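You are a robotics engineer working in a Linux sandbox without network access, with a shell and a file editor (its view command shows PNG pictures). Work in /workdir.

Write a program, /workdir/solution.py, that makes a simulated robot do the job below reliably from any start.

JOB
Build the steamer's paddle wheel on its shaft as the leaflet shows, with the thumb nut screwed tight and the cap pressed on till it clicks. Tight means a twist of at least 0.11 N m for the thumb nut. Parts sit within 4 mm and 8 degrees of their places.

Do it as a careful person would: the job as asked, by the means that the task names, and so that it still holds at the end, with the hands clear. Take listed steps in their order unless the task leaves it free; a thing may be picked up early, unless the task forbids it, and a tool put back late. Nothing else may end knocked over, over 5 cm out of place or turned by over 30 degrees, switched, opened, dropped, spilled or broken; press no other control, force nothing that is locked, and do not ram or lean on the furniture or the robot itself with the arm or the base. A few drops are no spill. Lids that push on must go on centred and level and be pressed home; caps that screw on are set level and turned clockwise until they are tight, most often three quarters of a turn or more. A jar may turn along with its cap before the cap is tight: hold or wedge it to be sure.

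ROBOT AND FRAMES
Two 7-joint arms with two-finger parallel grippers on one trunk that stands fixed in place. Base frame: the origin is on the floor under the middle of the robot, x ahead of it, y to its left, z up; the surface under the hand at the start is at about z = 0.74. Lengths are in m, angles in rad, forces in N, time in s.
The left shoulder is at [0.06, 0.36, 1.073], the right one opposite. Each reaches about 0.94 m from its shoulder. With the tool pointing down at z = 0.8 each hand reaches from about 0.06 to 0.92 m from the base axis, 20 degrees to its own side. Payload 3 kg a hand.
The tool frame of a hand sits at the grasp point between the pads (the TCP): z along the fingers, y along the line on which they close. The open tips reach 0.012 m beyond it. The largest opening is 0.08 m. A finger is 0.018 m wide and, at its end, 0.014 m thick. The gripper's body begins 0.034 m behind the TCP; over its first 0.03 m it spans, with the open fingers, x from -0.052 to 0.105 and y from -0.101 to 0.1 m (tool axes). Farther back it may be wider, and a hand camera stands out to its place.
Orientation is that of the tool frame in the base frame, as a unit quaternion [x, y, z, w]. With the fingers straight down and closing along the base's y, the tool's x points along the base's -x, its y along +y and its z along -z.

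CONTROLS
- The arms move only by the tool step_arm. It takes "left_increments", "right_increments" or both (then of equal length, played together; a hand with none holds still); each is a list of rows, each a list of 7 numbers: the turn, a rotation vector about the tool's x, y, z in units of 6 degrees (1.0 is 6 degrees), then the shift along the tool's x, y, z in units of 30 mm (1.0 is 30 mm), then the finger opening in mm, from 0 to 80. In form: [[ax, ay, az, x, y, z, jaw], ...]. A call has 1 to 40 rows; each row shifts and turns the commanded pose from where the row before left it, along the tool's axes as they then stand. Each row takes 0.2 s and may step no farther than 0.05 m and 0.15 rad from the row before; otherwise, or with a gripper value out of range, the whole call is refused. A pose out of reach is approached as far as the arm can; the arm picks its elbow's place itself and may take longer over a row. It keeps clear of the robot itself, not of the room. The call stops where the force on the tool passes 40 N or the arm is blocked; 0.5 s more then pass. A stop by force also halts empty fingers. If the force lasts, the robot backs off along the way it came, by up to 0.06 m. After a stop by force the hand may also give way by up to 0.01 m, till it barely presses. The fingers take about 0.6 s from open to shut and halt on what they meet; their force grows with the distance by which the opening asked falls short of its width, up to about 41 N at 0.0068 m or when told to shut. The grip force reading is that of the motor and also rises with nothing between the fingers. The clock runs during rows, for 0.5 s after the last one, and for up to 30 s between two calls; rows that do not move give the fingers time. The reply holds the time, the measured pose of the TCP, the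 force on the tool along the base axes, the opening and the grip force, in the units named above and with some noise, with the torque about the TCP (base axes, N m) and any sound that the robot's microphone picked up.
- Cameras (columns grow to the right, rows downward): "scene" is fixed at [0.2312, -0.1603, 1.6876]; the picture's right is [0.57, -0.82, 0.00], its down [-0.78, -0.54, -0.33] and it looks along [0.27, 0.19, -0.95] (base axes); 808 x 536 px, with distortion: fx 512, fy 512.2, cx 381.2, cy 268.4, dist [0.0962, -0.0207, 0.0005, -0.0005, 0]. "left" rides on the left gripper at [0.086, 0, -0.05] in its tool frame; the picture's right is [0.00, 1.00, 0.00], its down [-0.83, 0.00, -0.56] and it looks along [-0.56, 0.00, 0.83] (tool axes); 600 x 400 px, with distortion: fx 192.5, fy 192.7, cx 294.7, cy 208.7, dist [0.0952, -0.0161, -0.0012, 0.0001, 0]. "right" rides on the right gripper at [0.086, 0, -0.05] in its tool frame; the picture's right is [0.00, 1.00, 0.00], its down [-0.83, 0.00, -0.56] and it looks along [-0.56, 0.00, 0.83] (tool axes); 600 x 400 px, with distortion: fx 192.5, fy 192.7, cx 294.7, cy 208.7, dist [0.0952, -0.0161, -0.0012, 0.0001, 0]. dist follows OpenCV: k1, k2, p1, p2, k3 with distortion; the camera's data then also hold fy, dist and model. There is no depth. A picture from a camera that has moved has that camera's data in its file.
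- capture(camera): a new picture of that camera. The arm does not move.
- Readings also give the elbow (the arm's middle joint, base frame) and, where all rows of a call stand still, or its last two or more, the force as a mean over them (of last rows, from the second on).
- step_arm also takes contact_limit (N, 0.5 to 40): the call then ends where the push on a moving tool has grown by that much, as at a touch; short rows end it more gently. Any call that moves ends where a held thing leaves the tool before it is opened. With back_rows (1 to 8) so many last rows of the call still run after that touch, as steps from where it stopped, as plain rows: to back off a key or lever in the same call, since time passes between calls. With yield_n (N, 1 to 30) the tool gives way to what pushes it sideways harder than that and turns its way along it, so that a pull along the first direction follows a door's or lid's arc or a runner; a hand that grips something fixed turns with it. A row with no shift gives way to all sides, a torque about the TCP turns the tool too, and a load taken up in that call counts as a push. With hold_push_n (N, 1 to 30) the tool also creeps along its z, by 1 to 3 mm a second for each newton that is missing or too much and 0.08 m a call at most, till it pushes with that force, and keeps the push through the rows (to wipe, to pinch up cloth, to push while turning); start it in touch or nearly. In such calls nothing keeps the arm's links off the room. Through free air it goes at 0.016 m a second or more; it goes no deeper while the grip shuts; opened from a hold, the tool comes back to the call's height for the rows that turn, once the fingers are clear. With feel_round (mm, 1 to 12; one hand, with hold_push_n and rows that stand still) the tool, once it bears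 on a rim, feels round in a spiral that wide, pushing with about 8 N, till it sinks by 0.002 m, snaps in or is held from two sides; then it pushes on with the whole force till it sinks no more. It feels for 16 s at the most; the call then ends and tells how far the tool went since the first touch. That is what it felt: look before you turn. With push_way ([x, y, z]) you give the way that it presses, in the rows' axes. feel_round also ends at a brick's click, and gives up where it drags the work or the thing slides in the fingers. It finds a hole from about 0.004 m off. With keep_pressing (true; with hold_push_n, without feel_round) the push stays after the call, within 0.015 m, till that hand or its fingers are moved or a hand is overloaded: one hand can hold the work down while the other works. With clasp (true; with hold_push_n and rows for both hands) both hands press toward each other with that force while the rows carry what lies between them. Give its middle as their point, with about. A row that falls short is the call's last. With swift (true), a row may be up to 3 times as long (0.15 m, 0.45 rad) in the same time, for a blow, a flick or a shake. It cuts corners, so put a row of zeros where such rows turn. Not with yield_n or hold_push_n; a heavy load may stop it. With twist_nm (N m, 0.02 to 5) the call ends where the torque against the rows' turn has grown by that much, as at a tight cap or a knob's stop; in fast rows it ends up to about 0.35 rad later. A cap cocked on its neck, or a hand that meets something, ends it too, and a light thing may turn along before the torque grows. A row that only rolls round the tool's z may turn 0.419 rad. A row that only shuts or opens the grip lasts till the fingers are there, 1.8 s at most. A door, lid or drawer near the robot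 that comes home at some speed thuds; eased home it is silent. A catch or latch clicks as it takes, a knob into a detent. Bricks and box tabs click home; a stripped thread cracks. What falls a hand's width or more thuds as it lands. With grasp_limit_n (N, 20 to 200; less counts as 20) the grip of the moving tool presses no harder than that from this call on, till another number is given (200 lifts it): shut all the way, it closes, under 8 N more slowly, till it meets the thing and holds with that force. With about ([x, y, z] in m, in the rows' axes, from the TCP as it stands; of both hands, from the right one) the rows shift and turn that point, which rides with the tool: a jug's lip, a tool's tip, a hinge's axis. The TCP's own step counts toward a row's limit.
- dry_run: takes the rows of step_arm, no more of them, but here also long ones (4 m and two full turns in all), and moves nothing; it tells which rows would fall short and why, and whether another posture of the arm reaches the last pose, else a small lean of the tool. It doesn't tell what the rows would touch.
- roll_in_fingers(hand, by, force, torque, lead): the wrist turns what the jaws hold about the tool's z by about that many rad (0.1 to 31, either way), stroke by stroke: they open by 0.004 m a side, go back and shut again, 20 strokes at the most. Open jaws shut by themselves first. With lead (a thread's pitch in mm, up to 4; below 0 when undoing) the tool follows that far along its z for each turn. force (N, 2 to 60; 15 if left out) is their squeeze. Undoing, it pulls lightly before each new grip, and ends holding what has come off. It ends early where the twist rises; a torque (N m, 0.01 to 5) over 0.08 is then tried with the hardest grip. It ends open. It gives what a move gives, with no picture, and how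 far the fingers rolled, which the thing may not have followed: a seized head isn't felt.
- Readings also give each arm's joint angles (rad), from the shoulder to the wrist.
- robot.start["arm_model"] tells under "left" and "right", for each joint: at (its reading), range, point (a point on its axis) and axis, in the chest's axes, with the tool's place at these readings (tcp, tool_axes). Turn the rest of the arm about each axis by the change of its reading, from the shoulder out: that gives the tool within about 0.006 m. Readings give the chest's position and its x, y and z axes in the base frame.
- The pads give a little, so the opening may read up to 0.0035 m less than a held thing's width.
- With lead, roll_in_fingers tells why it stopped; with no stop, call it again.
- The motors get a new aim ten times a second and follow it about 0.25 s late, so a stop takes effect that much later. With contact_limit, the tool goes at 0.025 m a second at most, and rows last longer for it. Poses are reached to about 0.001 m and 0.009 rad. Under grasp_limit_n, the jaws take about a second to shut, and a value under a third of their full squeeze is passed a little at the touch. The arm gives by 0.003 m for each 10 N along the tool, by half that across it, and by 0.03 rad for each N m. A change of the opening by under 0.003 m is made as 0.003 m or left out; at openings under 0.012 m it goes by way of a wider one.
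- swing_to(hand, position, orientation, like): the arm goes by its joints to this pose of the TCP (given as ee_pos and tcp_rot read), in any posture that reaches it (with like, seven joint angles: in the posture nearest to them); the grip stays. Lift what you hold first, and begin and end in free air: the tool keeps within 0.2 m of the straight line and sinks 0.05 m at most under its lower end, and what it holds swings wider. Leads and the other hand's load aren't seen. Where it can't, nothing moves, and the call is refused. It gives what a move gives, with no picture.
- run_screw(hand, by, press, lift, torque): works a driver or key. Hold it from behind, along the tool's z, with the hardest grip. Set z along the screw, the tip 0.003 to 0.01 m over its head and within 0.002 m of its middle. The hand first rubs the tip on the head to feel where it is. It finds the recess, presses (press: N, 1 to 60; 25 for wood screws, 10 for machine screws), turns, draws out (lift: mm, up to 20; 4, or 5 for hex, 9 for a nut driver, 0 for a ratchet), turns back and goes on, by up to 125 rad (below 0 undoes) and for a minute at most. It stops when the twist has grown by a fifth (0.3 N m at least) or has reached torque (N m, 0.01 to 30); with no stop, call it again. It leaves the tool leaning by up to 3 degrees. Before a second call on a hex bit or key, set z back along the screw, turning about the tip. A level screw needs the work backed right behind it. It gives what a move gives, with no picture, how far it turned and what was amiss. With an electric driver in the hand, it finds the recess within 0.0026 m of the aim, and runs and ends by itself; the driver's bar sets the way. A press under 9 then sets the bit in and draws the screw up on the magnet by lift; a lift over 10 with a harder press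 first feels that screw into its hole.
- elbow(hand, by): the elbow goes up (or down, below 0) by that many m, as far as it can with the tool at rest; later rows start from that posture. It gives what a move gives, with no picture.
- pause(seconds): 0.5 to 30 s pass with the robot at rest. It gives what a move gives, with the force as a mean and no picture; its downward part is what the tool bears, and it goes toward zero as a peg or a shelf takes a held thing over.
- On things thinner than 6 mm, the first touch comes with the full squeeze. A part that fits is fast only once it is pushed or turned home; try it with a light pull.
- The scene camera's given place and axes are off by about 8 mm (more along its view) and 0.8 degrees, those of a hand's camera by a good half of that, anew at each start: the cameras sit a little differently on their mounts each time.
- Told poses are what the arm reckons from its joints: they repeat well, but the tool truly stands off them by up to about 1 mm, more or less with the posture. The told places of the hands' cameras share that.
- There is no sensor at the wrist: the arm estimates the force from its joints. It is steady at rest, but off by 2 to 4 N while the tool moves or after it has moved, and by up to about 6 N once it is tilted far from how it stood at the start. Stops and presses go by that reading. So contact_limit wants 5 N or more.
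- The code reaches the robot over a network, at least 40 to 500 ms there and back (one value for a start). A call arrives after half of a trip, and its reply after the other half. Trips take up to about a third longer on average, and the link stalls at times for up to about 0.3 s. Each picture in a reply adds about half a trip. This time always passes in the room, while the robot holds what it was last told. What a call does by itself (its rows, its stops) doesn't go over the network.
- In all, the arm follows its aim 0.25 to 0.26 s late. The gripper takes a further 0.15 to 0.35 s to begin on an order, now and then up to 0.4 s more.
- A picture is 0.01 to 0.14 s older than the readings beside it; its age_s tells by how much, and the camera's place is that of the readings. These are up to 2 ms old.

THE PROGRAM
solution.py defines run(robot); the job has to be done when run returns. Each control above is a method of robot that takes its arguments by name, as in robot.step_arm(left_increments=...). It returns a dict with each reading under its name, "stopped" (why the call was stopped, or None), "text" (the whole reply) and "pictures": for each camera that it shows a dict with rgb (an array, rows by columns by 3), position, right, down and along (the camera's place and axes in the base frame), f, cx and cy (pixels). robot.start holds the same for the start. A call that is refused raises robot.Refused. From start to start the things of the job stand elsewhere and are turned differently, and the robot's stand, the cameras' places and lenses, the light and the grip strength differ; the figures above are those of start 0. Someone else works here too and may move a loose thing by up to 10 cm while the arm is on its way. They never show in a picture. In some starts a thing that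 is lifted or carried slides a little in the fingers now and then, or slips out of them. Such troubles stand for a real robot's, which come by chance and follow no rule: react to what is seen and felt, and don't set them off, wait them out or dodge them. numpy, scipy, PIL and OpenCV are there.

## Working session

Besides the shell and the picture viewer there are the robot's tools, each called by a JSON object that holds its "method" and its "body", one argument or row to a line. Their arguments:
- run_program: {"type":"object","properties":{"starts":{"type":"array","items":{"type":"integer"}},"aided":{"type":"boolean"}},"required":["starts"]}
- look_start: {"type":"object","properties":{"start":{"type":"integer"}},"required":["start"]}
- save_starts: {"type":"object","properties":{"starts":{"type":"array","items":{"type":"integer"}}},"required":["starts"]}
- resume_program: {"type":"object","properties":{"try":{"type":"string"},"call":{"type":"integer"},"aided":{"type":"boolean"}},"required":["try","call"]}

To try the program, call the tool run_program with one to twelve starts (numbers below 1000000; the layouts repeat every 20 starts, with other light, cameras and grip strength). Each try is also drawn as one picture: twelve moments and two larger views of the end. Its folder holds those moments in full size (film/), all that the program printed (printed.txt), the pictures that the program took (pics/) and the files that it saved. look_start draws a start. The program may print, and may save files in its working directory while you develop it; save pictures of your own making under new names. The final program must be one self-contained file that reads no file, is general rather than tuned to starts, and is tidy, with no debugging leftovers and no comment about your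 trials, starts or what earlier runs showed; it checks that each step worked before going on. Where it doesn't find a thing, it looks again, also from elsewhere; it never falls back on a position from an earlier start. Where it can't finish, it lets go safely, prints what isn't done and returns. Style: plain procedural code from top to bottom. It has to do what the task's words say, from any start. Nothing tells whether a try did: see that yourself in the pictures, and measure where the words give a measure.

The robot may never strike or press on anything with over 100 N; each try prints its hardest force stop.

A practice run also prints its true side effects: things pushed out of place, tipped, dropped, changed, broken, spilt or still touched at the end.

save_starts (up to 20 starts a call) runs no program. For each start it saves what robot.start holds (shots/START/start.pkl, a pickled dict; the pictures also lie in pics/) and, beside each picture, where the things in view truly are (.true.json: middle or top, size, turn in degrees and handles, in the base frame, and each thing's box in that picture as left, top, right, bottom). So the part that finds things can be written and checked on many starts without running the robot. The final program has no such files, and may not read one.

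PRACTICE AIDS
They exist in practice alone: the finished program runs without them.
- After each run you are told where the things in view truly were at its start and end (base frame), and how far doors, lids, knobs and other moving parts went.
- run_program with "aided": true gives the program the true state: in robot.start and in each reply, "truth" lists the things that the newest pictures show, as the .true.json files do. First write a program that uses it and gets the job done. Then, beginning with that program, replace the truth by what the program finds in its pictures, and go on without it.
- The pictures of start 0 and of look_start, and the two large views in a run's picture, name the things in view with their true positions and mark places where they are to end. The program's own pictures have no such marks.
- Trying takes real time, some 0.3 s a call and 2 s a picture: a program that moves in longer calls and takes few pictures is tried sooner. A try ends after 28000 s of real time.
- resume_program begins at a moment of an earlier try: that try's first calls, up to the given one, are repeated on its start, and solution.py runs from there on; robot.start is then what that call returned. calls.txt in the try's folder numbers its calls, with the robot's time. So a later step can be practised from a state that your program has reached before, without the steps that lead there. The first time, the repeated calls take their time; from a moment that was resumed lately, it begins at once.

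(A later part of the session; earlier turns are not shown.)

```bash
cd /workdir/w; ls; wc -l p*.py; cat mk.py; cat m12.py; cat m10.py
```

```text
a.png
b.png
c.png
cap.png
cap_poses.pkl
cmp.py
dev.py
e1.py
e2.py
e3.py
e4.py
e5.py
e6.py
e7.py
e8.py
ed.py
fnd.py
found300.pkl
found301.pkl
found302.pkl
found303.pkl
found304.pkl
found305.pkl
found306.pkl
found307.pkl
found308.pkl
found309.pkl
found310.pkl
found311.pkl
grid.py
h_new.txt
h_old.txt
hunt.py
io_.py
lg.sh
lh.sh
m0.png
m1.py
m10.py
m11.py
m12.png
m12.py
m16.png
m2.py
m3.py
m4.png
m4.py
m5.py
m6.py
m7.py
m8.png
m8.py
m9.py
main_probe.py
mk.py
mont.py
mount7.pkl
n14.png
n8.png
names.py
nut.png
nut_poses.pkl
o1.txt
o2.txt
off.py
old
old_p5.txt
old_p6.txt
p1_geom.py
p2_fit.py
p3_move.py
p4_plan.py
p5_find.py
p6_lost.py
p7_job.py
pf.py
pics.py
probe_lib.py
slides.pkl
surveys.pkl
t1.py
t10.py
t11.py
t12.py
t13.py
t14.py
t15.py
t16.py
t17.py
t18.py
t19.py
t2.py
t20.py
t21.py
t22.py
t23.py
t24.py
t25.py
t26.py
t27.py
t28.py
t29.py
t3.py
t30.py
t31.py
t32.py
t33.py
t34.py
t35.py
t36.py
t37.py
t38.py
t39.py
t4.py
t40.py
t41.py
t42.py
t43.py
t44.py
t45.py
t46.py
t47.py
t48.py
t49.py
t5.py
t50.py
t51.py
t52.py
t53.py
t54.py
t55.py
t56.py
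t57.py
t58.py
t59.py
t6.py
t60.py
t61.py
t62.py
t63.py
t64.py
t65.py
t66.py
t67.py
t68.py
t69.py
t7.py
t70.py
t71.py
t72.py
t73.py
t74.py
t75.py
t76.py
t77.py
t78.py
t79.py
t8.py
t80.py
t81.py
t82.py
t83.py
t9.py
tables.pkl
vis.py
  192 p1_geom.py
  265 p2_fit.py
  153 p3_move.py
  116 p4_plan.py
  256 p5_find.py
  182 p6_lost.py
  706 p7_job.py
    7 pf.py
    8 pics.py
   26 probe_lib.py
 1911 total
"""mk.py main.py [state.pkl] -> solution.py"""
import sys,glob,base64,zlib
s=''.join(open(f).read() for f in sorted(glob.glob('/workdir/w/p[0-9]_*.py')))
if len(sys.argv)>1:
    s+=open('/workdir/w/dev.py').read()
    if len(sys.argv)>2: s+='STATES=%r\n'%[base64.b64encode(zlib.compress(open(f,'rb').read())).decode() for f in sys.argv[2:]]
    s+=open(sys.argv[1]).read()
else:
    s=''.join(l for l in s.splitlines(True) if not l.rstrip().endswith('#DEV'))
compile(s,'solution.py','exec'); open('/workdir/solution.py','w').write(s); print(len(s.split('\n')),'lines')

_run, _build_in, _lower = run, build_in, lower
def build_in(part, seat):
    _build_in(part, seat); save(f"{len(WORLD['built']) - 1}")
def inject(part, seat):
    hand, rng = part["hand"], DEV["rng"]
    start = ARM[hand]["aim"]; top = raised(start, max(0, FREE_Z + 0.01 + hanging(hand, start) - start[2, 3]))
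    goal = seat_pose(seat)[:3, 3]; share = rng.uniform(-0.25, 1)
    if share < 0:
        glide(hand, raised(top, share * 0.5), pace=0.045); glide(hand, jaw=part["hold"]["width"] + 6, rest=1)
    else:
        glide(hand, top, pace=0.045)
        way = top[:3, :3].T @ ((goal - top[:3, 3]) * (1, 1, 0)); n = 10
        rows = [[0, 0, 0, *map(float, way / n / 0.03), 0 if k < share * n - 1 else part["hold"]["width"] + 6] for k in range(n)]
        ARM["reading"] = ARM["robot"].step_arm(**{hand + "_increments": rows}); ARM[hand]["aim"] = tool_of(hand)
        glide(hand, jaw=part["hold"]["width"] + 6, rest=1)
    glide(hand, jaw=0)
    say(f"#{DEV['n']} DROP {steps_left()[0]} {share:.2f}"); print(f"#{DEV['n']} DROP {steps_left()[0]} {share:.2f}")
def lower(part, seat, *a):
    k = len(WORLD["built"]) - 1
    if k in DEV["drops"]:
        DEV["drops"].remove(k); take_turn(part["hand"]); inject(part, seat)
    return _lower(part, seat, *a)
ODDS = {0: .25, 1: .2, 10: .3, 11: .2, 12: .3, 13: .3, 14: .3}
def run(robot):
    DEV['loud']=0.4
    rng = DEV["rng"] = np.random.default_rng(int(robot.start["pictures"]["left"]["rgb"].sum()) if robot.start["time_s"] < 1 else 0)
    DEV["drops"] = [k for k, p in ODDS.items() if rng.random() < p] + [int(rng.integers(2, 6))] * (rng.random() < .7) + [int(rng.integers(6, 10))] * (rng.random() < .8)
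    try:
        if robot.start["time_s"] > 1:
            DEV["drops"] = []; restore(robot); go_on()
        else: _run(Spy(robot))
    except Exception:
        import traceback; say(traceback.format_exc()[-400:])
    save('end'); say('left', len(steps_left()), open("log.txt").read().split("\n")[-4:-2])
def go_on():
    WORLD.setdefault("wall", WORLD["board"]["pose"][1, 3] + 0.535)
    try:
        regroup()
        for _ in range(30):
            if steps_left(): persist(fit_next)
    except (Unfinished, Setback) as trouble:
        print(f"Stopped: {trouble}.")
    stand_back()

_run, _build_in, _lower = run, build_in, lower
def build_in(part, seat):
    _build_in(part, seat); save(f"{len(WORLD['built']) - 1}")
def run(robot):
    DEV['loud']=0.4
    try:
        _run(Spy(robot))
    except Exception:
        import traceback; say(traceback.format_exc()[-300:])
    save('end'); say('left', steps_left(), f"t{ARM['reading']['time_s']:.0f}")
```

```bash
cd /workdir/w; cat p1_geom.py p2_fit.py
```

```text
from itertools import product

import cv2
import numpy as np
from scipy.spatial import cKDTree
from scipy.spatial.distance import cdist
from scipy.spatial.transform import Rotation

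MM = 0.001
DEG = np.pi / 180


# ---------------------------------------------------------------- poses

def frame(p=(0, 0, 0), yaw=0.0):
    """An upright pose as a 4 x 4 matrix."""
    pose = np.eye(4)
    pose[:2, :2] = [[np.cos(yaw), -np.sin(yaw)], [np.sin(yaw), np.cos(yaw)]]
    pose[:3, 3] = p
    return pose


def twist(v):
    """The pose that shifts by v[:3] and turns by the rotation vector v[3:]."""
    pose = frame(v[:3])
    pose[:3, :3] = Rotation.from_rotvec(v[3:]).as_matrix()
    return pose


def untwist(pose):
    return np.r_[pose[:3, 3], Rotation.from_matrix(pose[:3, :3]).as_rotvec()]


def inv(pose):
    return np.linalg.inv(pose)


def apply(pose, points):
    return np.asarray(points) @ pose[:3, :3].T + pose[:3, 3]


def raised(pose, height):
    return frame((0, 0, height)) @ pose


def yaw_of(pose):
    return np.arctan2(pose[1, 0], pose[0, 0])


def tilt_of(pose):
    return np.arccos(np.clip(pose[2, 2], -1, 1))


def wrap(angle, period=2 * np.pi):
    return (angle + period / 2) % period - period / 2


def unit(v):
    return v / np.maximum(np.linalg.norm(v, axis=-1, keepdims=True), 1e-12)


# ---------------------------------------------------------------- shapes of the parts (mm)

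def loft(*levels, smooth=False):
    """A convex solid through counter-clockwise outlines, each at its height: its face planes and its edges."""
    rings = [np.c_[outline, np.full(len(outline), z)] * MM for outline, z in levels]
    sides = [unit(np.cross(np.roll(a, -1, 0) - a, b - a)) for a, b in zip(rings, rings[1:])]
    up = np.tile([0, 0, 1.0], (len(rings[0]), 1))
    faces = [-up] + sides + [up]
    planes = [np.c_[side, -(side * ring).sum(1)] for side, ring in zip(sides, rings)]
    edges = []
    for ring, below, above in zip(rings, faces, faces[1:]):
        edges += [(*edge, False) for edge in zip(ring, np.roll(ring, -1, 0), above, below)]
    for a, b, side in zip(rings, rings[1:], sides):
        edges += [(*edge, smooth) for edge in zip(a, b, np.roll(side, 1, 0), side)]
    return {"planes": np.vstack(planes + [[0, 0, 1, -rings[-1][0, 2]], [0, 0, -1, rings[0][0, 2]]]), "edges": edges}


def oblong(x0, x1, y0, y1, yaw=0.0):
    return np.array([[x0, y0], [x1, y0], [x1, y1], [x0, y1]]) @ frame(yaw=yaw)[:2, :2].T


def circle(radius, count=32):
    angles = np.arange(count) * 2 * np.pi / count
    return radius * (1 + 3.3 / count ** 2) * np.c_[np.cos(angles), np.sin(angles)]


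def box(x0, x1, y0, y1, z0, z1, yaw=0.0):
    return loft((oblong(x0, x1, y0, y1, yaw), z0), (oblong(x0, x1, y0, y1, yaw), z1))


def drum(radius, z0, z1, bevel=None):
    """A round solid; bevel gives the radius and height at which a chamfer on top of it ends."""
    levels = [(radius, z0), (radius, z1)] + [bevel] * bool(bevel)
    return loft(*[(circle(r), z) for r, z in levels], smooth=True)


def dome(*levels):
    """A round solid whose outline runs smoothly through these radii and heights, from a sharp foot."""
    solid = loft(*[(circle(r), z) for r, z in levels], smooth=True)
    return dict(solid, edges=[(p, q, n1, n2, q[2] > 0) for p, q, n1, n2, _ in solid["edges"]])


def mouth(outline, z):
    """The edges of a hole in a top face."""
    a = np.c_[outline, np.full(len(outline), z)] * MM
    up = np.array([0, 0, 1.0])
    return [(p, q, up, unit(np.cross(up, q - p)), False) for p, q in zip(a, np.roll(a, -1, 0))]


def shape(solids, holes=(), step=1.0):
    """A union of convex solids, with points strung along the edges that are not buried in it."""
    rows = []
    for p, q, n1, n2, smooth in [e for s in solids for e in s["edges"]] + list(holes):
        count = max(1, round(np.linalg.norm(q - p) / (step * MM)))
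        for t in (np.arange(count) + 0.5) / count:
            rows.append(np.r_[p + t * (q - p), unit(q - p), n1, n2, smooth, np.linalg.norm(q - p) / count])
    rows = np.array(rows)
    model = {"planes": np.vstack([s["planes"] for s in solids]),
             "first": np.cumsum([0] + [len(s["planes"]) for s in solids[:-1]])}
    keep = np.ones(len(rows), bool)
    if len(solids) > 1:
        p, n1, n2 = rows[:, :3], rows[:, 6:9], rows[:, 9:12]
        own = np.arange(len(rows)) < len(rows) - sum(
            max(1, round(np.linalg.norm(e[1] - e[0]) / (step * MM))) for e in holes)
        cos = (n1 * n2).sum(1, keepdims=True)
        for way in (unit(n1 + n2), unit(n1 - cos * n2) - 0.3 * n2, unit(n2 - cos * n1) - 0.3 * n1):
            depth = (p + 5e-5 * way) @ model["planes"][:, :3].T + model["planes"][:, 3]
            buried = (np.maximum.reduceat(depth, model["first"], 1) < 0).any(1)
            keep &= ~(buried & own & (rows[:, 12] == 0))
    rows = rows[keep]
    model.update(point=rows[:, :3], along=rows[:, 3:6], n1=rows[:, 6:9], n2=rows[:, 9:12],
                 smooth=rows[:, 12] > 0, span=rows[:, 13], hole=np.zeros(len(rows), bool))
    if len(solids) > 1:
        model["hole"] = ~own[keep]
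    return model


def joined(pieces):
    """One shape out of several, each at its pose."""
    models = []
    for kind, pose in pieces:
        model = dict(SHAPES[kind], point=apply(pose, SHAPES[kind]["point"]), planes=SHAPES[kind]["planes"] @ inv(pose))
        model.update({key: model[key] @ pose[:3, :3].T for key in ("along", "n1", "n2")})
        model["first"] = model["first"] + sum(len(m["planes"]) for m in models)
        models.append(model)
    return {key: np.concatenate([m[key] for m in models]) for key in models[0]}


def rim_shape():
    solids = [drum(12.5, 0, 18)]
    for yaw in np.arange(8) * np.pi / 4:
        solids += [box(30, 39.8, -6.4, 6.4, 0, 6, yaw), box(56.2, 67, -6.4, 6.4, 0, 6, yaw),
                   box(30, 67, 2.7, 6.4, 0, 6, yaw), box(30, 67, -6.4, -2.7, 0, 6, yaw),
                   box(11, 31, -2.95, 2.95, 0.6, 5.4, yaw),
                   box(57.15, 61.15, -22.5, 22.5, 0.6, 5.4, yaw + np.pi / 8),
                   box(29.45, 33.35, -9, 9, 0.6, 5.4, yaw + np.pi / 8)]
    return shape(solids, mouth(SQUARE_HOLE, 18), 1.5)


def pad_shape():
    """A fingertip's black pad, without the edges that its rubber bumps and the finger break."""
    pad = box(-8.65, 8.65, 0, 9.35, -6.9, 8.4)
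    pad["edges"] = [e for e in pad["edges"] if e[0][1] != e[1][1] or (e[0][1] > 0 and e[0][2] != e[1][2])]
    return shape([pad], step=0.5)


SQUARE, SQUARE_HOLE = oblong(-4.85, 4.85, -4.85, 4.85), oblong(-5.1, 5.1, -5.1, 5.1)
TAB, TAB_END = oblong(-8, 8, -2.5, 2.5), oblong(-6.75, 6.75, -1.25, 1.25)
SHAPES = {
    "stand": shape([drum(45, 0, 12.3, (43.3, 14)), drum(12, 14, 26), drum(3.75, 122, 156.2, (3, 157)),
                    loft((SQUARE, 26), (SQUARE, 119.7), (0.78 * SQUARE, 122))]),
    "rim": rim_shape(),
    "paddle": shape([box(-17, 17, -2.5, 2.5, 6, 66), loft((TAB_END, 0), (TAB, 2), (TAB, 70), (TAB_END, 72))]),
    "sleeve": shape([drum(11, 0, 48)], mouth(circle(7.35), 48)),
    "pulley": shape([drum(22.1, 1.8, 2), drum(17, 2, 11), drum(22.1, 11, 11.2, (18, 12))], mouth(SQUARE_HOLE, 12)),
    "collar": shape([drum(11, 0, 10)], mouth(circle(4.15), 10)),
    "nut": shape([drum(7, 0, 4.5), drum(13, 4.5, 13.2, (12.2, 14))], mouth(circle(4.15), 14)),
    "cap": shape([dome((8, 0), (8, 12), (6.4, 14.5), (3.2, 16))]),
    "board": shape([box(-150, 150, -310, 310, -6, 0)], step=4),
    "peg": shape([drum(6, 0, 20)]),
    "rack": shape([box(-108, 108, -20, 20, 0, 8)], step=3),
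    "pad": pad_shape(),
    "finger": shape([box(-9, 9, 0, 14, -8, 9), loft((oblong(-11, 11, 0, 27), -36), (oblong(-9, 9, 0, 16), 0))],
                    step=3),
    "palm": shape([box(-32, 32, -102, 102, -110, -34)], step=20),
}
RACK_PLACES = [frame((x, y, 2 * MM), np.pi / 2) for y in (-0.262, -0.19) for x in (-0.08, -0.02, 0.04, 0.1)]
FITTINGS = [("peg", frame((0.1, 0.11, 0))), ("rack", frame((0.01, -0.19, 0))), ("rack", frame((0.01, -0.262, 0)))]
FITTINGS += [("paddle", place) for place in RACK_PLACES]
SHAPES["pads"] = joined([("pad", frame(yaw=turn) @ frame((0, 0.04, 0))) for turn in (0, np.pi)])
SHAPES["kit"] = joined([("board", frame())] + FITTINGS)


# ---------------------------------------------------------------- cameras and the fitting of shapes

EYE = twist([0.086, 0, -0.05, 0, -0.5968, 0]) @ frame(yaw=np.pi / 2)
MOUNT = {}


def make_view(hand, picture, tool=None, gap=0.08):
    """A picture with its camera's told pose, its lens, and the pose of the tool that carries it."""
    told = frame(picture["position"])
    axes = np.array([picture["right"], picture["down"], picture["along"]], float).T
    told[:3, :3] = Rotation.from_matrix(axes).as_matrix()
    rgb = np.asarray(picture["rgb"])
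    lens = np.array([[picture["f"], 0, picture["cx"]], [0, picture["fy"], picture["cy"]], [0, 0, 1.0]])
    return {"hand": hand, "told": told, "lens": lens, "dist": np.array(picture["dist"], float), "rgb": rgb,
            "smooth": cv2.GaussianBlur(rgb.astype(np.float32), (0, 0), 0.5), "tool": tool, "gap": gap,
            "slack": np.eye(4), "bias": np.zeros(2)}


def camera_of(view):
    return view["told"] @ MOUNT.get(view["hand"], np.eye(4)) @ view["slack"]


def project(view, points):
    """Pixels of points that are given in the camera's frame."""
    k1, k2, p1, p2 = view["dist"][:4]
    depth = np.maximum(points[..., 2], 1e-4)
    x, y = points[..., 0] / depth, points[..., 1] / depth
    rr = x * x + y * y
    near = np.minimum(rr, 3.5)
    gain = 1 + k1 * near + k2 * near * near
    u = x * gain + 2 * p1 * x * y + p2 * (near + 2 * x * x)
    v = y * gain + 2 * p2 * x * y + p1 * (near + 2 * y * y)
    lens = view["lens"]
    return np.stack([lens[0, 0] * u + lens[0, 2], lens[1, 1] * v + lens[1, 2]], -1)


def pixels(view, points):
    return project(view, apply(inv(camera_of(view)), points))


def sample(image, uv):
    flat = uv.reshape(-1, 2).astype(np.float32)
    count = len(flat)
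    flat = np.vstack([flat, np.zeros((-count % 1024, 2), np.float32)]).reshape(-1, 1024, 2)
    values = cv2.remap(image, flat, None, cv2.INTER_CUBIC, borderMode=cv2.BORDER_REPLICATE)
    return values.reshape(flat.shape[0] * 1024, -1)[:count].reshape(uv.shape[:-1] + (-1,))


def cover(model, pose, eye, points, margin=-1e-4):
    """For each point, up to what share of its way to the eye the shape, grown by the margin, hides it; else 0."""
    eye, points = apply(inv(pose), eye), apply(inv(pose), points)
    low, high = model["point"].min(0), model["point"].max(0)
    aside = np.linalg.norm(np.cross(unit(points - eye), (low + high) / 2 - eye), axis=1)
    near = aside < np.linalg.norm(high - low) / 2 + 2 * max(margin, 0)
    normals, offsets = model["planes"][:, :3], model["planes"][:, 3] - margin
    at_point = (points[near] @ normals.T + offsets).astype(np.float32)
    at_eye = (normals @ eye + offsets).astype(np.float32)
    with np.errstate(divide="ignore", invalid="ignore"):
        cut = at_point / (at_point - at_eye)
    enter = np.maximum.reduceat(np.where(at_point > 0, np.where(at_eye > 0, 2, cut), 0), model["first"], 1)
    leave = np.minimum.reduceat(np.where((at_eye > 0) & (at_point <= 0), cut, 1), model["first"], 1)
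    shares = np.zeros(len(points))
    shares[near] = np.where(enter < leave, leave, 0).max(1)
    return shares


def hand_blocks(view):
    """The fingers and the body of the camera's own hand, as things that hide others."""
    if view["tool"] is None:
        return []
    half = view["gap"] / 2
    return [(SHAPES["finger"], view["tool"] @ frame(yaw=turn) @ frame((0, half, 0))) for turn in (0, np.pi)] + [
        (SHAPES["palm"], view["tool"])]


def item(kind, pose, free=(5, 5, 0, 0, 0, 0), hand=None):
    """A part at a pose, in the base frame or in a hand's; free tells how well that is known (mm and degrees)."""
    return loosen({"kind": kind, "pose": pose.copy(), "hand": hand, "fallen": False}, *free)


def loosen(thing, *free):
    thing["free"] = np.maximum(np.array(free, float), 1e-4) * np.repeat([MM, DEG], 3)
    return thing


def placed(thing, view):
    if not thing["hand"]:
        return thing["pose"]
    return camera_of(view) @ inv(EYE @ MOUNT.get(view["hand"], np.eye(4))) @ thing["pose"]


def visible_edges(view, things, blocks=(), margin=1.5 * MM, apart=2.0):
    """The edge points of the things that the view shows clear of other edges."""
    camera = camera_of(view)
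    eye, back = camera[:3, 3], inv(camera)
    height, width = view["rgb"].shape[:2]
    poses = [placed(t, view) for t in things]
    found = []
    for number, (thing, pose) in enumerate(zip(things, poses)):
        model = SHAPES[thing["kind"]]
        sight = unit(apply(inv(pose), eye) - model["point"])
        face1, face2 = (model["n1"] * sight).sum(1), (model["n2"] * sight).sum(1)
        outline = (face1 > 0) != (face2 > 0)
        shown = np.where(model["smooth"], outline, (face1 > 0) | (face2 > 0))
        index = np.flatnonzero(np.where(model["hole"], face1 > 0.15, shown))
        local = apply(back @ pose, model["point"][index])
        uv = project(view, local)
        inside = (local[:, 2] > 0.02) & (uv > 8).all(1) & (uv < [width - 9, height - 9]).all(1)
        index = index[inside]
        for other, other_pose in zip(things, poses):
            if len(index):
                index = index[cover(SHAPES[other["kind"]], other_pose, eye, apply(pose, model["point"][index])) == 0]
        for block, block_pose in list(blocks) + hand_blocks(view) * (thing["kind"] != "pads"):
            if len(index):
                index = index[cover(block, block_pose, eye, apply(pose, model["point"][index]), margin) == 0]
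        point = model["point"][index]
        uv = project(view, apply(back @ pose, point))
        run = project(view, apply(back @ pose, point + model["along"][index] * model["span"][index, None])) - uv
        found.append((np.full(len(index), number), point, uv, unit(run) @ [[0, 1], [-1, 0]],
                      np.linalg.norm(run, axis=1), (outline | model["hole"])[index], model["along"][index]))
    owner, point, uv, normal, length, outline, along = (np.concatenate(c) for c in zip(*found))
    keep = np.ones(len(uv), bool)
    if apart and len(uv):
        run = normal @ [[0, -1], [1, 0]] * length[:, None]
        for these, rivals in ((outline, outline), (~outline, slice(None))):
            tree = cKDTree(np.vstack([(uv + share * run)[rivals] for share in (-1 / 3, 0, 1 / 3)]))
            for offset in np.r_[np.arange(1.0, apart + 0.01, 0.5), -np.arange(1.0, apart + 0.01, 0.5)]:
                keep[these] &= tree.query((uv + offset * normal)[these])[0] > 0.5
    return {"owner": owner[keep], "point": point[keep], "uv": uv[keep], "normal": normal[keep],
            "length": np.minimum(length[keep], 2.5), "outline": outline[keep], "along": along[keep]}


def find_edges(view, edges, reach):
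    """For each edge point the picture's edge nearby: its pixel, its contrast and its side of brightness."""
    steps = np.arange(-reach - 1, reach + 1.01, 0.5)
    normal = edges["normal"]
    line = edges["uv"][:, None] + steps[:, None] * normal[:, None]
    along = normal @ [[0, -1], [1, 0]]
    colour = sum(sample(view["smooth"], line + s * along[:, None]) for s in (-0.8, 0, 0.8)) / 3
    change = colour[:, 2:] - colour[:, :-2]
    slope = np.linalg.norm(change, axis=2)
    peak = (slope[:, 1:-1] >= slope[:, :-2]) & (slope[:, 1:-1] > slope[:, 2:])
    liking = peak * slope[:, 1:-1] * np.exp(-(steps[2:-2] / reach) ** 2)
    rows, best = np.arange(len(slope)), liking.argmax(1) + 1
    before, top, after = slope[rows, best - 1], slope[rows, best], slope[rows, best + 1]
    offset = steps[best + 1] + 0.25 * np.clip((after - before) / np.maximum(2 * top - before - after, 1e-6), -1, 1)
    contrast = top * (liking.max(1) > 0)
    return edges["uv"] + offset[:, None] * normal, contrast, np.sign(change[rows, best].sum(1))


def fit(views, things, blocks=(), reaches=(4, 2.5, 1.5, 1.5), mount=None, slack=(0.1, 0.02)):
    """Moves the things till their edges lie on those in the pictures, by robust least squares.

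    With mount (mm, degrees) the cameras' seats are adjusted too; slack is each view's own error.
    Blur shifts edges toward their dark or bright side: each view has a bias for standing things and one for held ones.
    Each thing gets a "match", the share of its visible outline that the pictures bear out.
    """
    hands = sorted({v["hand"] for v in views})
    held = np.array([[bool(t["hand"])] for t in things])
    at_mount = 6 * len(things)
    at_view = at_mount + 6 * len(hands)
    scale = np.repeat([MM, DEG], 3)
    spread = np.concatenate(
        [t["free"] for t in things] + [np.repeat(mount or (1e-4, 1e-4), 3) * scale] * len(hands)
        + [np.r_[np.repeat(slack if len(views) > 1 else (1e-4, 1e-4), 3) * scale, 0.3, 0.5]] * len(views))
    moved = np.concatenate([np.zeros(at_view)] + [np.r_[untwist(v["slack"]), v["bias"]] for v in views])
    for reach in reaches:
        seen = [visible_edges(v, things, blocks, margin=(mount or (1.5,))[0] * MM) for v in views]
        pairs = [(n, v, e, *find_edges(v, e, reach)) for n, (v, e) in enumerate(zip(views, seen)) if len(e["uv"])]
        for _ in range(4):
            system, pull = np.diag(spread ** -2), -moved / spread ** 2
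            good, total = np.zeros(len(things)), np.zeros(len(things))
            for number, view, edges, target, contrast, side in pairs:
                back = inv(camera_of(view))
                to_camera = np.array([back @ placed(t, view) for t in things])[edges["owner"]]
                local = np.einsum("nij,nj->ni", to_camera[:, :3, :3], edges["point"]) + to_camera[:, :3, 3]
                uv, normal = project(view, local), edges["normal"]
                rate = np.stack([((project(view, local + d) - uv) * normal).sum(1) for d in np.eye(3) * 1e-6], 1) / 1e-6
                in_hand = held[edges["owner"]]
                sides = side[:, None] * np.c_[~in_hand, in_hand]
                miss = ((target - uv) * normal).sum(1) - sides @ view["bias"]
                weight = edges["length"] * np.clip((contrast - 2) / 8, 0, 1) / (1 + (miss / (0.25 * reach)) ** 2)
                slopes = np.zeros((len(uv), len(spread)))
                own = np.einsum("nij,ni->nj", to_camera[:, :3, :3], rate)
                columns = 6 * edges["owner"][:, None] + np.arange(6)
                slopes[np.arange(len(uv))[:, None], columns] = np.c_[own, np.cross(edges["point"], own)]
                by_camera = -np.c_[rate, np.cross(local, rate)]
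                first = at_mount + 6 * hands.index(view["hand"])
                slopes[:, first:first + 6] = by_camera
                slopes[:, at_view + 8 * number:at_view + 8 * number + 8] = np.c_[by_camera * ~in_hand, sides]
                system += slopes.T @ (slopes * weight[:, None])
                pull += slopes.T @ (weight * miss)
                outline = edges["length"] * edges["outline"]
                np.add.at(total, edges["owner"], outline)
                np.add.at(good, edges["owner"], outline * np.clip((contrast - 2) / 6, 0, 1) * (np.abs(miss) < 0.7))
            change = spread * np.linalg.solve(system * np.outer(spread, spread), pull * spread)
            moved += change
            for n, thing in enumerate(things):
                thing["pose"] = thing["pose"] @ twist(change[6 * n:6 * n + 6])
            for n, hand in enumerate(hands):
                MOUNT[hand] = MOUNT.get(hand, np.eye(4)) @ twist(change[at_mount + 6 * n:at_mount + 6 * n + 6])
            for n, view in enumerate(views):
                own = change[at_view + 8 * n:at_view + 8 * n + 8]
                view.update(slack=view["slack"] @ twist(own[:6]), bias=view["bias"] + own[6:])
    for n, thing in enumerate(things):
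        thing.update(match=good[n] / max(total[n], 1), seen=total[n])


def slopes(image):
    return [cv2.Sobel(image, -1, *way, scale=0.125) for way in ((1, 0), (0, 1))]


def slope_products(view):
    gx, gy = slopes(view["smooth"])
    return np.dstack([(gx * gx).sum(2), (gx * gy).sum(2), (gy * gy).sum(2)])


def edge_score(xx, xy, yy, nx, ny):
    """From -1 to 1, how well these products of slopes fit an edge with this normal."""
    across = np.sqrt(np.maximum(xx * nx * nx + 2 * xy * nx * ny + yy * ny * ny, 0))
    along = np.sqrt(np.maximum(xx + yy - across ** 2, 0))
    return (across - along) / (across + along + 8)


def lattice(x, y, z):
    return np.stack(np.meshgrid(x, y, z), -1).reshape(-1, 3)


def span(half, step):
    count = int(half / step + 0.5)
    return np.arange(-count, count + 1) * step


def batches(count, size):
    return np.array_split(np.arange(count), count // size + 1)


def search(views, thing, x=(0,), y=(0,), z=(0,), yaw=(0,), blocks=(), within=np.inf, level=False):
    """Tries a grid of shifts (mm) and turns (degrees) and leaves the thing where the pictures' edges agree most.

    Only the edges within so many mm of the thing's axis count, and with level only those that run across it.
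    Returns the agreement at each turn and shift.
    """
    shifts = lattice(x, y, z) * MM
    scores = np.zeros((len(yaw), len(shifts)))
    for view in views:
        products = cv2.GaussianBlur(slope_products(view), (0, 0), 0.8)
        for row, turn in enumerate(yaw):
            turned = dict(thing, pose=thing["pose"] @ frame(yaw=turn * DEG))
            edges = visible_edges(view, [turned], blocks, apart=0)
            pick = np.flatnonzero((np.linalg.norm(edges["point"][:, :2], axis=1) < within * MM)
                                  & (np.abs(edges["along"][:, 2]) < (0.5 if level else 2)))
            if len(pick) < 10:
                continue
            pick = pick[np.unique(np.linspace(0, len(pick) - 1, 350).astype(int))]
            for some in batches(len(shifts), 200):
                points = apply(frame(yaw=turn * DEG), edges["point"][pick]) + shifts[some, None]
                uv = project(view, apply(inv(camera_of(view)) @ placed(thing, view), points))
                each = edge_score(*np.moveaxis(sample(products, uv), -1, 0), *edges["normal"][pick].T)
                scores[row, some] += np.average(each, 1, edges["length"][pick])
    row, column = np.unravel_index(scores.argmax(), scores.shape)
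    thing["pose"] = thing["pose"] @ frame(shifts[column], yaw[row] * DEG)
    return scores / len(views)
```

```bash
cd /workdir/w; cat p3_move.py p4_plan.py
```

```text
# ---------------------------------------------------------------- the arms

ARM = {}
BOARD_Z = 0.749
HANDS = ("left", "right")
SIDE = {"left": 1, "right": -1}


class Unfinished(Exception):
    """A step of the job cannot be done."""


class Setback(Exception):
    """Something is not as expected; the step can be tried again."""


def wake(robot):
    start = robot.start
    chest = frame(start["chest position"])
    ARM.update(robot=robot, reading=start)
    for hand in HANDS:
        model = start["arm_model"][hand]
        rest = frame(model["tcp"])
        rest[:3, :3] = Rotation.from_matrix(np.array(model["tool_axes"]).T).as_matrix()
        ARM[hand] = {"aim": tool_of(hand), "jaw": 80.0, "rest": chest @ rest, "at": np.array(model["at"]),
                     "range": np.array(model["range"]), "axis": unit(np.array(model["axis"])),
                     "point": apply(chest, model["point"]), "load": None, "ground": BOARD_Z}


def other_hand(hand):
    return HANDS[hand == "left"]


def tool_of(hand):
    pose = frame(ARM["reading"][hand + "_ee_pos"])
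    pose[:3, :3] = Rotation.from_quat(ARM["reading"][hand + "_tcp_rot"]).as_matrix()
    return pose


def gap_of(hand):
    return ARM["reading"][hand + "_finger_gap"]


def pointing(p, yaw, lean=0.0):
    """A tool pose, fingers down, facing along yaw with the camera behind; lean lowers the camera's side."""
    return frame(p, yaw) @ twist([0, 0, 0, 0, np.pi - lean, 0])


def forward(hand, angles):
    """The tool's pose at these joint angles, and the direction and place of each joint's axis."""
    arm = ARM[hand]
    turns = Rotation.from_rotvec(arm["axis"] * (angles - arm["at"])[:, None]).as_matrix()
    pose, link, axes, points = np.eye(4), np.eye(4), [], []
    for turn, axis, point in zip(turns, arm["axis"], arm["point"]):
        axes.append(pose[:3, :3] @ axis)
        points.append(apply(pose, point))
        link[:3, :3], link[:3, 3] = turn, point - turn @ point
        pose = pose @ link
    return pose @ arm["rest"], np.array(axes), np.array(points)


def posture(hand, goal):
    """Joint angles that reach the goal with the elbow up and well within their ranges, or None."""
    arm = ARM[hand]
    low, high = arm["range"].T
    offset = goal[:3, 3] - arm["point"][0]
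    angles = np.array([np.arctan2(offset[1], offset[0]) * arm["axis"][0, 2], 0.3, 0, 1.9, 0, 0.9, 0])
    pose, axes, _ = forward(hand, angles)
    roll = untwist(inv(pose) @ frame() @ np.block([[goal[:3, :3], pose[:3, 3:]], [np.zeros(3), 1]]))[5]
    angles[6] = roll * np.sign(axes[6] @ pose[:3, 2])
    moving = [0, 1, 3, 4, 5, 6]
    for _ in range(40):
        pose, axes, points = forward(hand, angles)
        miss = np.r_[goal[:3, 3] - pose[:3, 3], Rotation.from_matrix(goal[:3, :3] @ pose[:3, :3].T).as_rotvec()]
        if np.abs(miss).max() < 5e-4:
            middle = (low[6] + high[6]) / 2
            angles[6] = middle + wrap(angles[6] - middle)
            spare = np.where(np.arange(7) == 3, 0.05, 0.15)
            within = (angles > low + spare).all() and (angles < high - spare).all()
            return angles if within and angles[3] > 0.75 else None
        rates = np.c_[np.cross(axes, pose[:3, 3] - points), axes][moving].T
        change = rates.T @ np.linalg.solve(rates @ rates.T + 1e-4 * np.eye(6), miss)
        angles[moving] += change / max(1, np.abs(change).max() / 0.4)
    return None


def strain(angles):
    """How awkward a posture is: stretched or folded, or with the wrist nearly straight or rolled far."""
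    excess = [3 * (1.3 - angles[3]), 8 * (angles[3] - 2.75), 2 * (0.45 - angles[5])]
    return (np.maximum(excess, 0) ** 2).sum() + 0.3 * angles[4] ** 2 + 0.03 * (angles[6] + np.pi / 4) ** 2


def call(control, hand, **options):
    """Runs one of the robot's own routines; the hand's aim is afterwards where it stands."""
    ARM["reading"] = reply = getattr(ARM["robot"], control)(hand=hand, **options)
    ARM[hand]["aim"] = tool_of(hand)
    return reply


def glide(hand, goal=None, jaw=None, pace=0.035, rest=0, **options):
    """Moves the tool along a straight line. Returns why it was stopped, or None."""
    arm = ARM[hand]
    start = arm["aim"]
    goal = start if goal is None else goal
    arm["jaw"] = arm["jaw"] if jaw is None else float(jaw)
    turn, shift = untwist(inv(start) @ goal)[3:], goal[:3, 3] - start[:3, 3]
    count = min(40 - rest, int(max(np.linalg.norm(shift) / pace, np.linalg.norm(turn) / 0.12)) + 1)
    rows = []
    for n in range(count):
        axes = start[:3, :3] @ Rotation.from_rotvec(turn * n / count).as_matrix()
        rows.append([*(turn / count / (6 * DEG)), *(axes.T @ shift / count / 0.03), arm["jaw"]])
    rows = [[float(x) for x in row] for row in rows] + [[0] * 6 + [arm["jaw"]]] * rest
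    ARM["reading"] = reply = ARM["robot"].step_arm(**{hand + "_increments": rows}, **options)
    miss = untwist(inv(goal) @ tool_of(hand))
    lost = reply["stopped"] or "hold_push_n" in options or np.abs(miss / np.repeat([3 * MM, 2 * DEG], 3)).max() > 1
    arm["aim"] = tool_of(hand) if lost else goal @ twist(miss * 0.5)
    return reply["stopped"]


def swing(hand, goal, halvings=2):
    """Goes through free air by the joints, into the elbow-up posture; a way that is refused is gone in halves."""
    angles = posture(hand, goal)
    if angles is None:
        raise Setback(f"the {hand} hand cannot reach {np.round(goal[:3, 3], 3)}")
    try:
        call("swing_to", hand, position=goal[:3, 3].tolist(), like=angles.tolist(),
             orientation=Rotation.from_matrix(goal[:3, :3]).as_quat().tolist())
    except ARM["robot"].Refused:
        note("refused", r1(ARM["reading"][hand + "_joint angles"], 1), r1(angles), halvings)  #DEV
        if not halvings:
            raise
        halfway = forward(hand, (ARM["reading"][hand + "_joint angles"] + angles) / 2)[0]
        swing(hand, raised(halfway, max(0, BOARD_Z + 0.3 - halfway[2, 3])), halvings - 1)
        swing(hand, goal, halvings - 1)


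def look(hand):
    """A new picture from the hand's camera, placed by the same readings that the moves go by."""
    view = make_view(hand, ARM["robot"].capture(camera=hand)["pictures"][hand], gap=gap_of(hand))
    view["tool"] = view["told"] @ inv(EYE)
    view["tool"][:3, 3] = tool_of(hand)[:3, 3]
    view["told"] = view["tool"] @ EYE
    return view


def viewpoint(target, distance, yaw, lean):
    """The tool pose from which the hand's camera has the target in the middle of its picture."""
    pose = pointing((0, 0, 0), yaw, lean)
    eye = pose @ EYE
    pose[:3, 3] = np.asarray(target) - distance * eye[:3, 2] - eye[:3, 3]
    return pose


# ---------------------------------------------------------------- room for the hand

FREE_Z = BOARD_Z + 0.18
WORLD = {}
BODY = [(-32, 32, -102, 102, -100, -34), (-52, 0, -30, 30, -100, -36), (30, 110, -26, 26, -85, -33),
        (-55, 55, -55, 55, -200, -100), (-95, 95, -95, 95, -300, -200)]
LEAFLET = np.array([(0.55 * h - 0.006, y, h) for h in np.arange(0, 0.27, 0.012) for y in span(0.26, 0.012)])


def hand_boxes(jaw):
    """The low and high corners of the boxes that hold the hand, in the tool's frame."""
    finger = [(-9, 9, jaw / 2, jaw / 2 + 15, -10, 12), (-11, 11, jaw / 2, jaw / 2 + 27, -36, -10)]
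    boxes = np.array(BODY + finger + [(x0, x1, -y1, -y0, z0, z1) for x0, x1, y0, y1, z0, z1 in finger]) * MM
    return boxes[:, 0::2], boxes[:, 1::2]


def built(kind):
    """The seats on the stand that hold a part of this kind."""
    return [seat for other, seat in WORLD["built"] if other == kind]


def others(*things):
    """The shape and pose of all else that is known to stand about."""
    return [(SHAPES[t["kind"]], t["pose"]) for t in WORLD["things"]
            if not t["hand"] and not any(t is thing for thing in things)]


def thinned(points):
    return points[np.unique(np.round(points / (4 * MM)), axis=0, return_index=True)[1]]


def obstacles(*but):
    """Points on and within everything that stands on the board, and on the leaflet behind it."""
    clouds = [apply(pose, model["point"] * (1, share, 1)) for model, pose in others(*but) for share in (1, 0.33)]
    return thinned(np.vstack(clouds + [apply(WORLD["leaflet"], LEAFLET)]))


def room(pose, jaw, points):
    """How far the hand at this pose is from the nearest of the points and the wall, and its body from the board."""
    low, high = hand_boxes(jaw)
    local = apply(inv(pose), points)
    local = local[(np.abs(local[:, :2]) < 0.15).all(1), None]
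    gaps = np.linalg.norm(np.maximum(np.maximum(low - local, local - high), 0), axis=2)
    lowest = pose[2, 3] + np.minimum(low * pose[2, :3], high * pose[2, :3]).sum(1)
    leftmost = pose[1, 3] + np.maximum(low * pose[1, :3], high * pose[1, :3]).sum(1)
    return min(gaps.min(initial=0.04), lowest[:len(BODY)].min() - BOARD_Z, WORLD["wall"] - leftmost.max())


def forearm_clear(hand, angles, points):
    """Whether the forearm's lower end, which stands out toward the other arm, keeps clear of the points."""
    _, axes, joints = forward(hand, angles)
    middles = joints[5] + SIDE[hand] * lattice((0, 0.06, 0.12), (0, -0.04, -0.078), 0) @ axes[4:]
    return cdist(middles, points).min() > 0.063


def cramp(pose, jaw, points):
    """How badly the hand lacks room at this pose."""
    clear = room(pose, jaw, points)
    return (max(0, 0.018 - clear) / 0.007) ** 2 if clear > 2.5 * MM else np.inf


def berth(hand):
    """Where a hand waits; the left one keeps off the wall that stands beyond that end of the board."""
    return pointing((0.37, WORLD["wall"] - 0.13 if hand == "left" else -0.48, 1.05), 0)


def effort(hand, pose, jaw, points):
    """How bad a pose is to work at; infinite where it is out of reach or has no room."""
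    tight = cramp(pose, jaw, points)
    angles = posture(hand, pose) if np.isfinite(tight) else None
    above = raised(pose, max(0.04, FREE_Z + 0.06 - pose[2, 3]))
    if angles is None or not forearm_clear(hand, angles, points) or posture(hand, above) is None:
        return np.inf
    apart = np.linalg.norm((apply(pose, (0, 0, -0.25)) - berth(other_hand(hand))[:3, 3])[:2])
    return strain(angles) + tight + (max(0, 0.27 - apart) / 0.02) ** 2


def hanging(hand, pose):
    """How far the hand and its load reach below the TCP."""
    load = ARM[hand]["load"]
    points = np.array([[0, 0, 0.015], [0.11, 0, -0.033]])
    if load:
        points = np.vstack([points, apply(load["pose"], SHAPES[load["kind"]]["point"])])
    return -(points @ pose[2, :3]).min()


def travel(hand, goal, jaw=None):
    """Goes up, across in the free air over the board, and down to the goal."""
    start, leaflet, route = ARM[hand]["aim"], apply(WORLD["leaflet"], LEAFLET), None
    for extra in np.arange(0, 0.1, 0.015):
        ends = [raised(p, max(0, FREE_Z + extra + hanging(hand, p) - p[2, 3])) for p in (start, goal)]
        first, last = (posture(hand, p) for p in ends)
        if last is None:
            continue
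        route = ends
        if first is None:
            break
        way = [forward(hand, first + t * (last - first))[0] for t in np.linspace(0.1, 0.9, 7)]
        if all(p[2, 3] - hanging(hand, p) > FREE_Z - 0.004 and room(p, 80, leaflet) > 0.005 for p in way):
            break
    if route is None:
        raise Setback(f"the {hand} hand cannot reach {np.round(goal[:3, 3], 3)}")
    if route[0][2, 3] > start[2, 3] + 2 * MM:
        glide(hand, route[0], pace=0.045)
    swing(hand, route[1])
    if glide(hand, goal, jaw, contact_limit=12):
        raise Setback("the hand met something on its way down")


def take_turn(hand):
    """Parks the other hand out of this one's way."""
    ARM["busy"], other = hand, other_hand(hand)
    if np.linalg.norm((tool_of(other) - berth(other))[:3, 3]) > 0.02:
        travel(other, berth(other))
```

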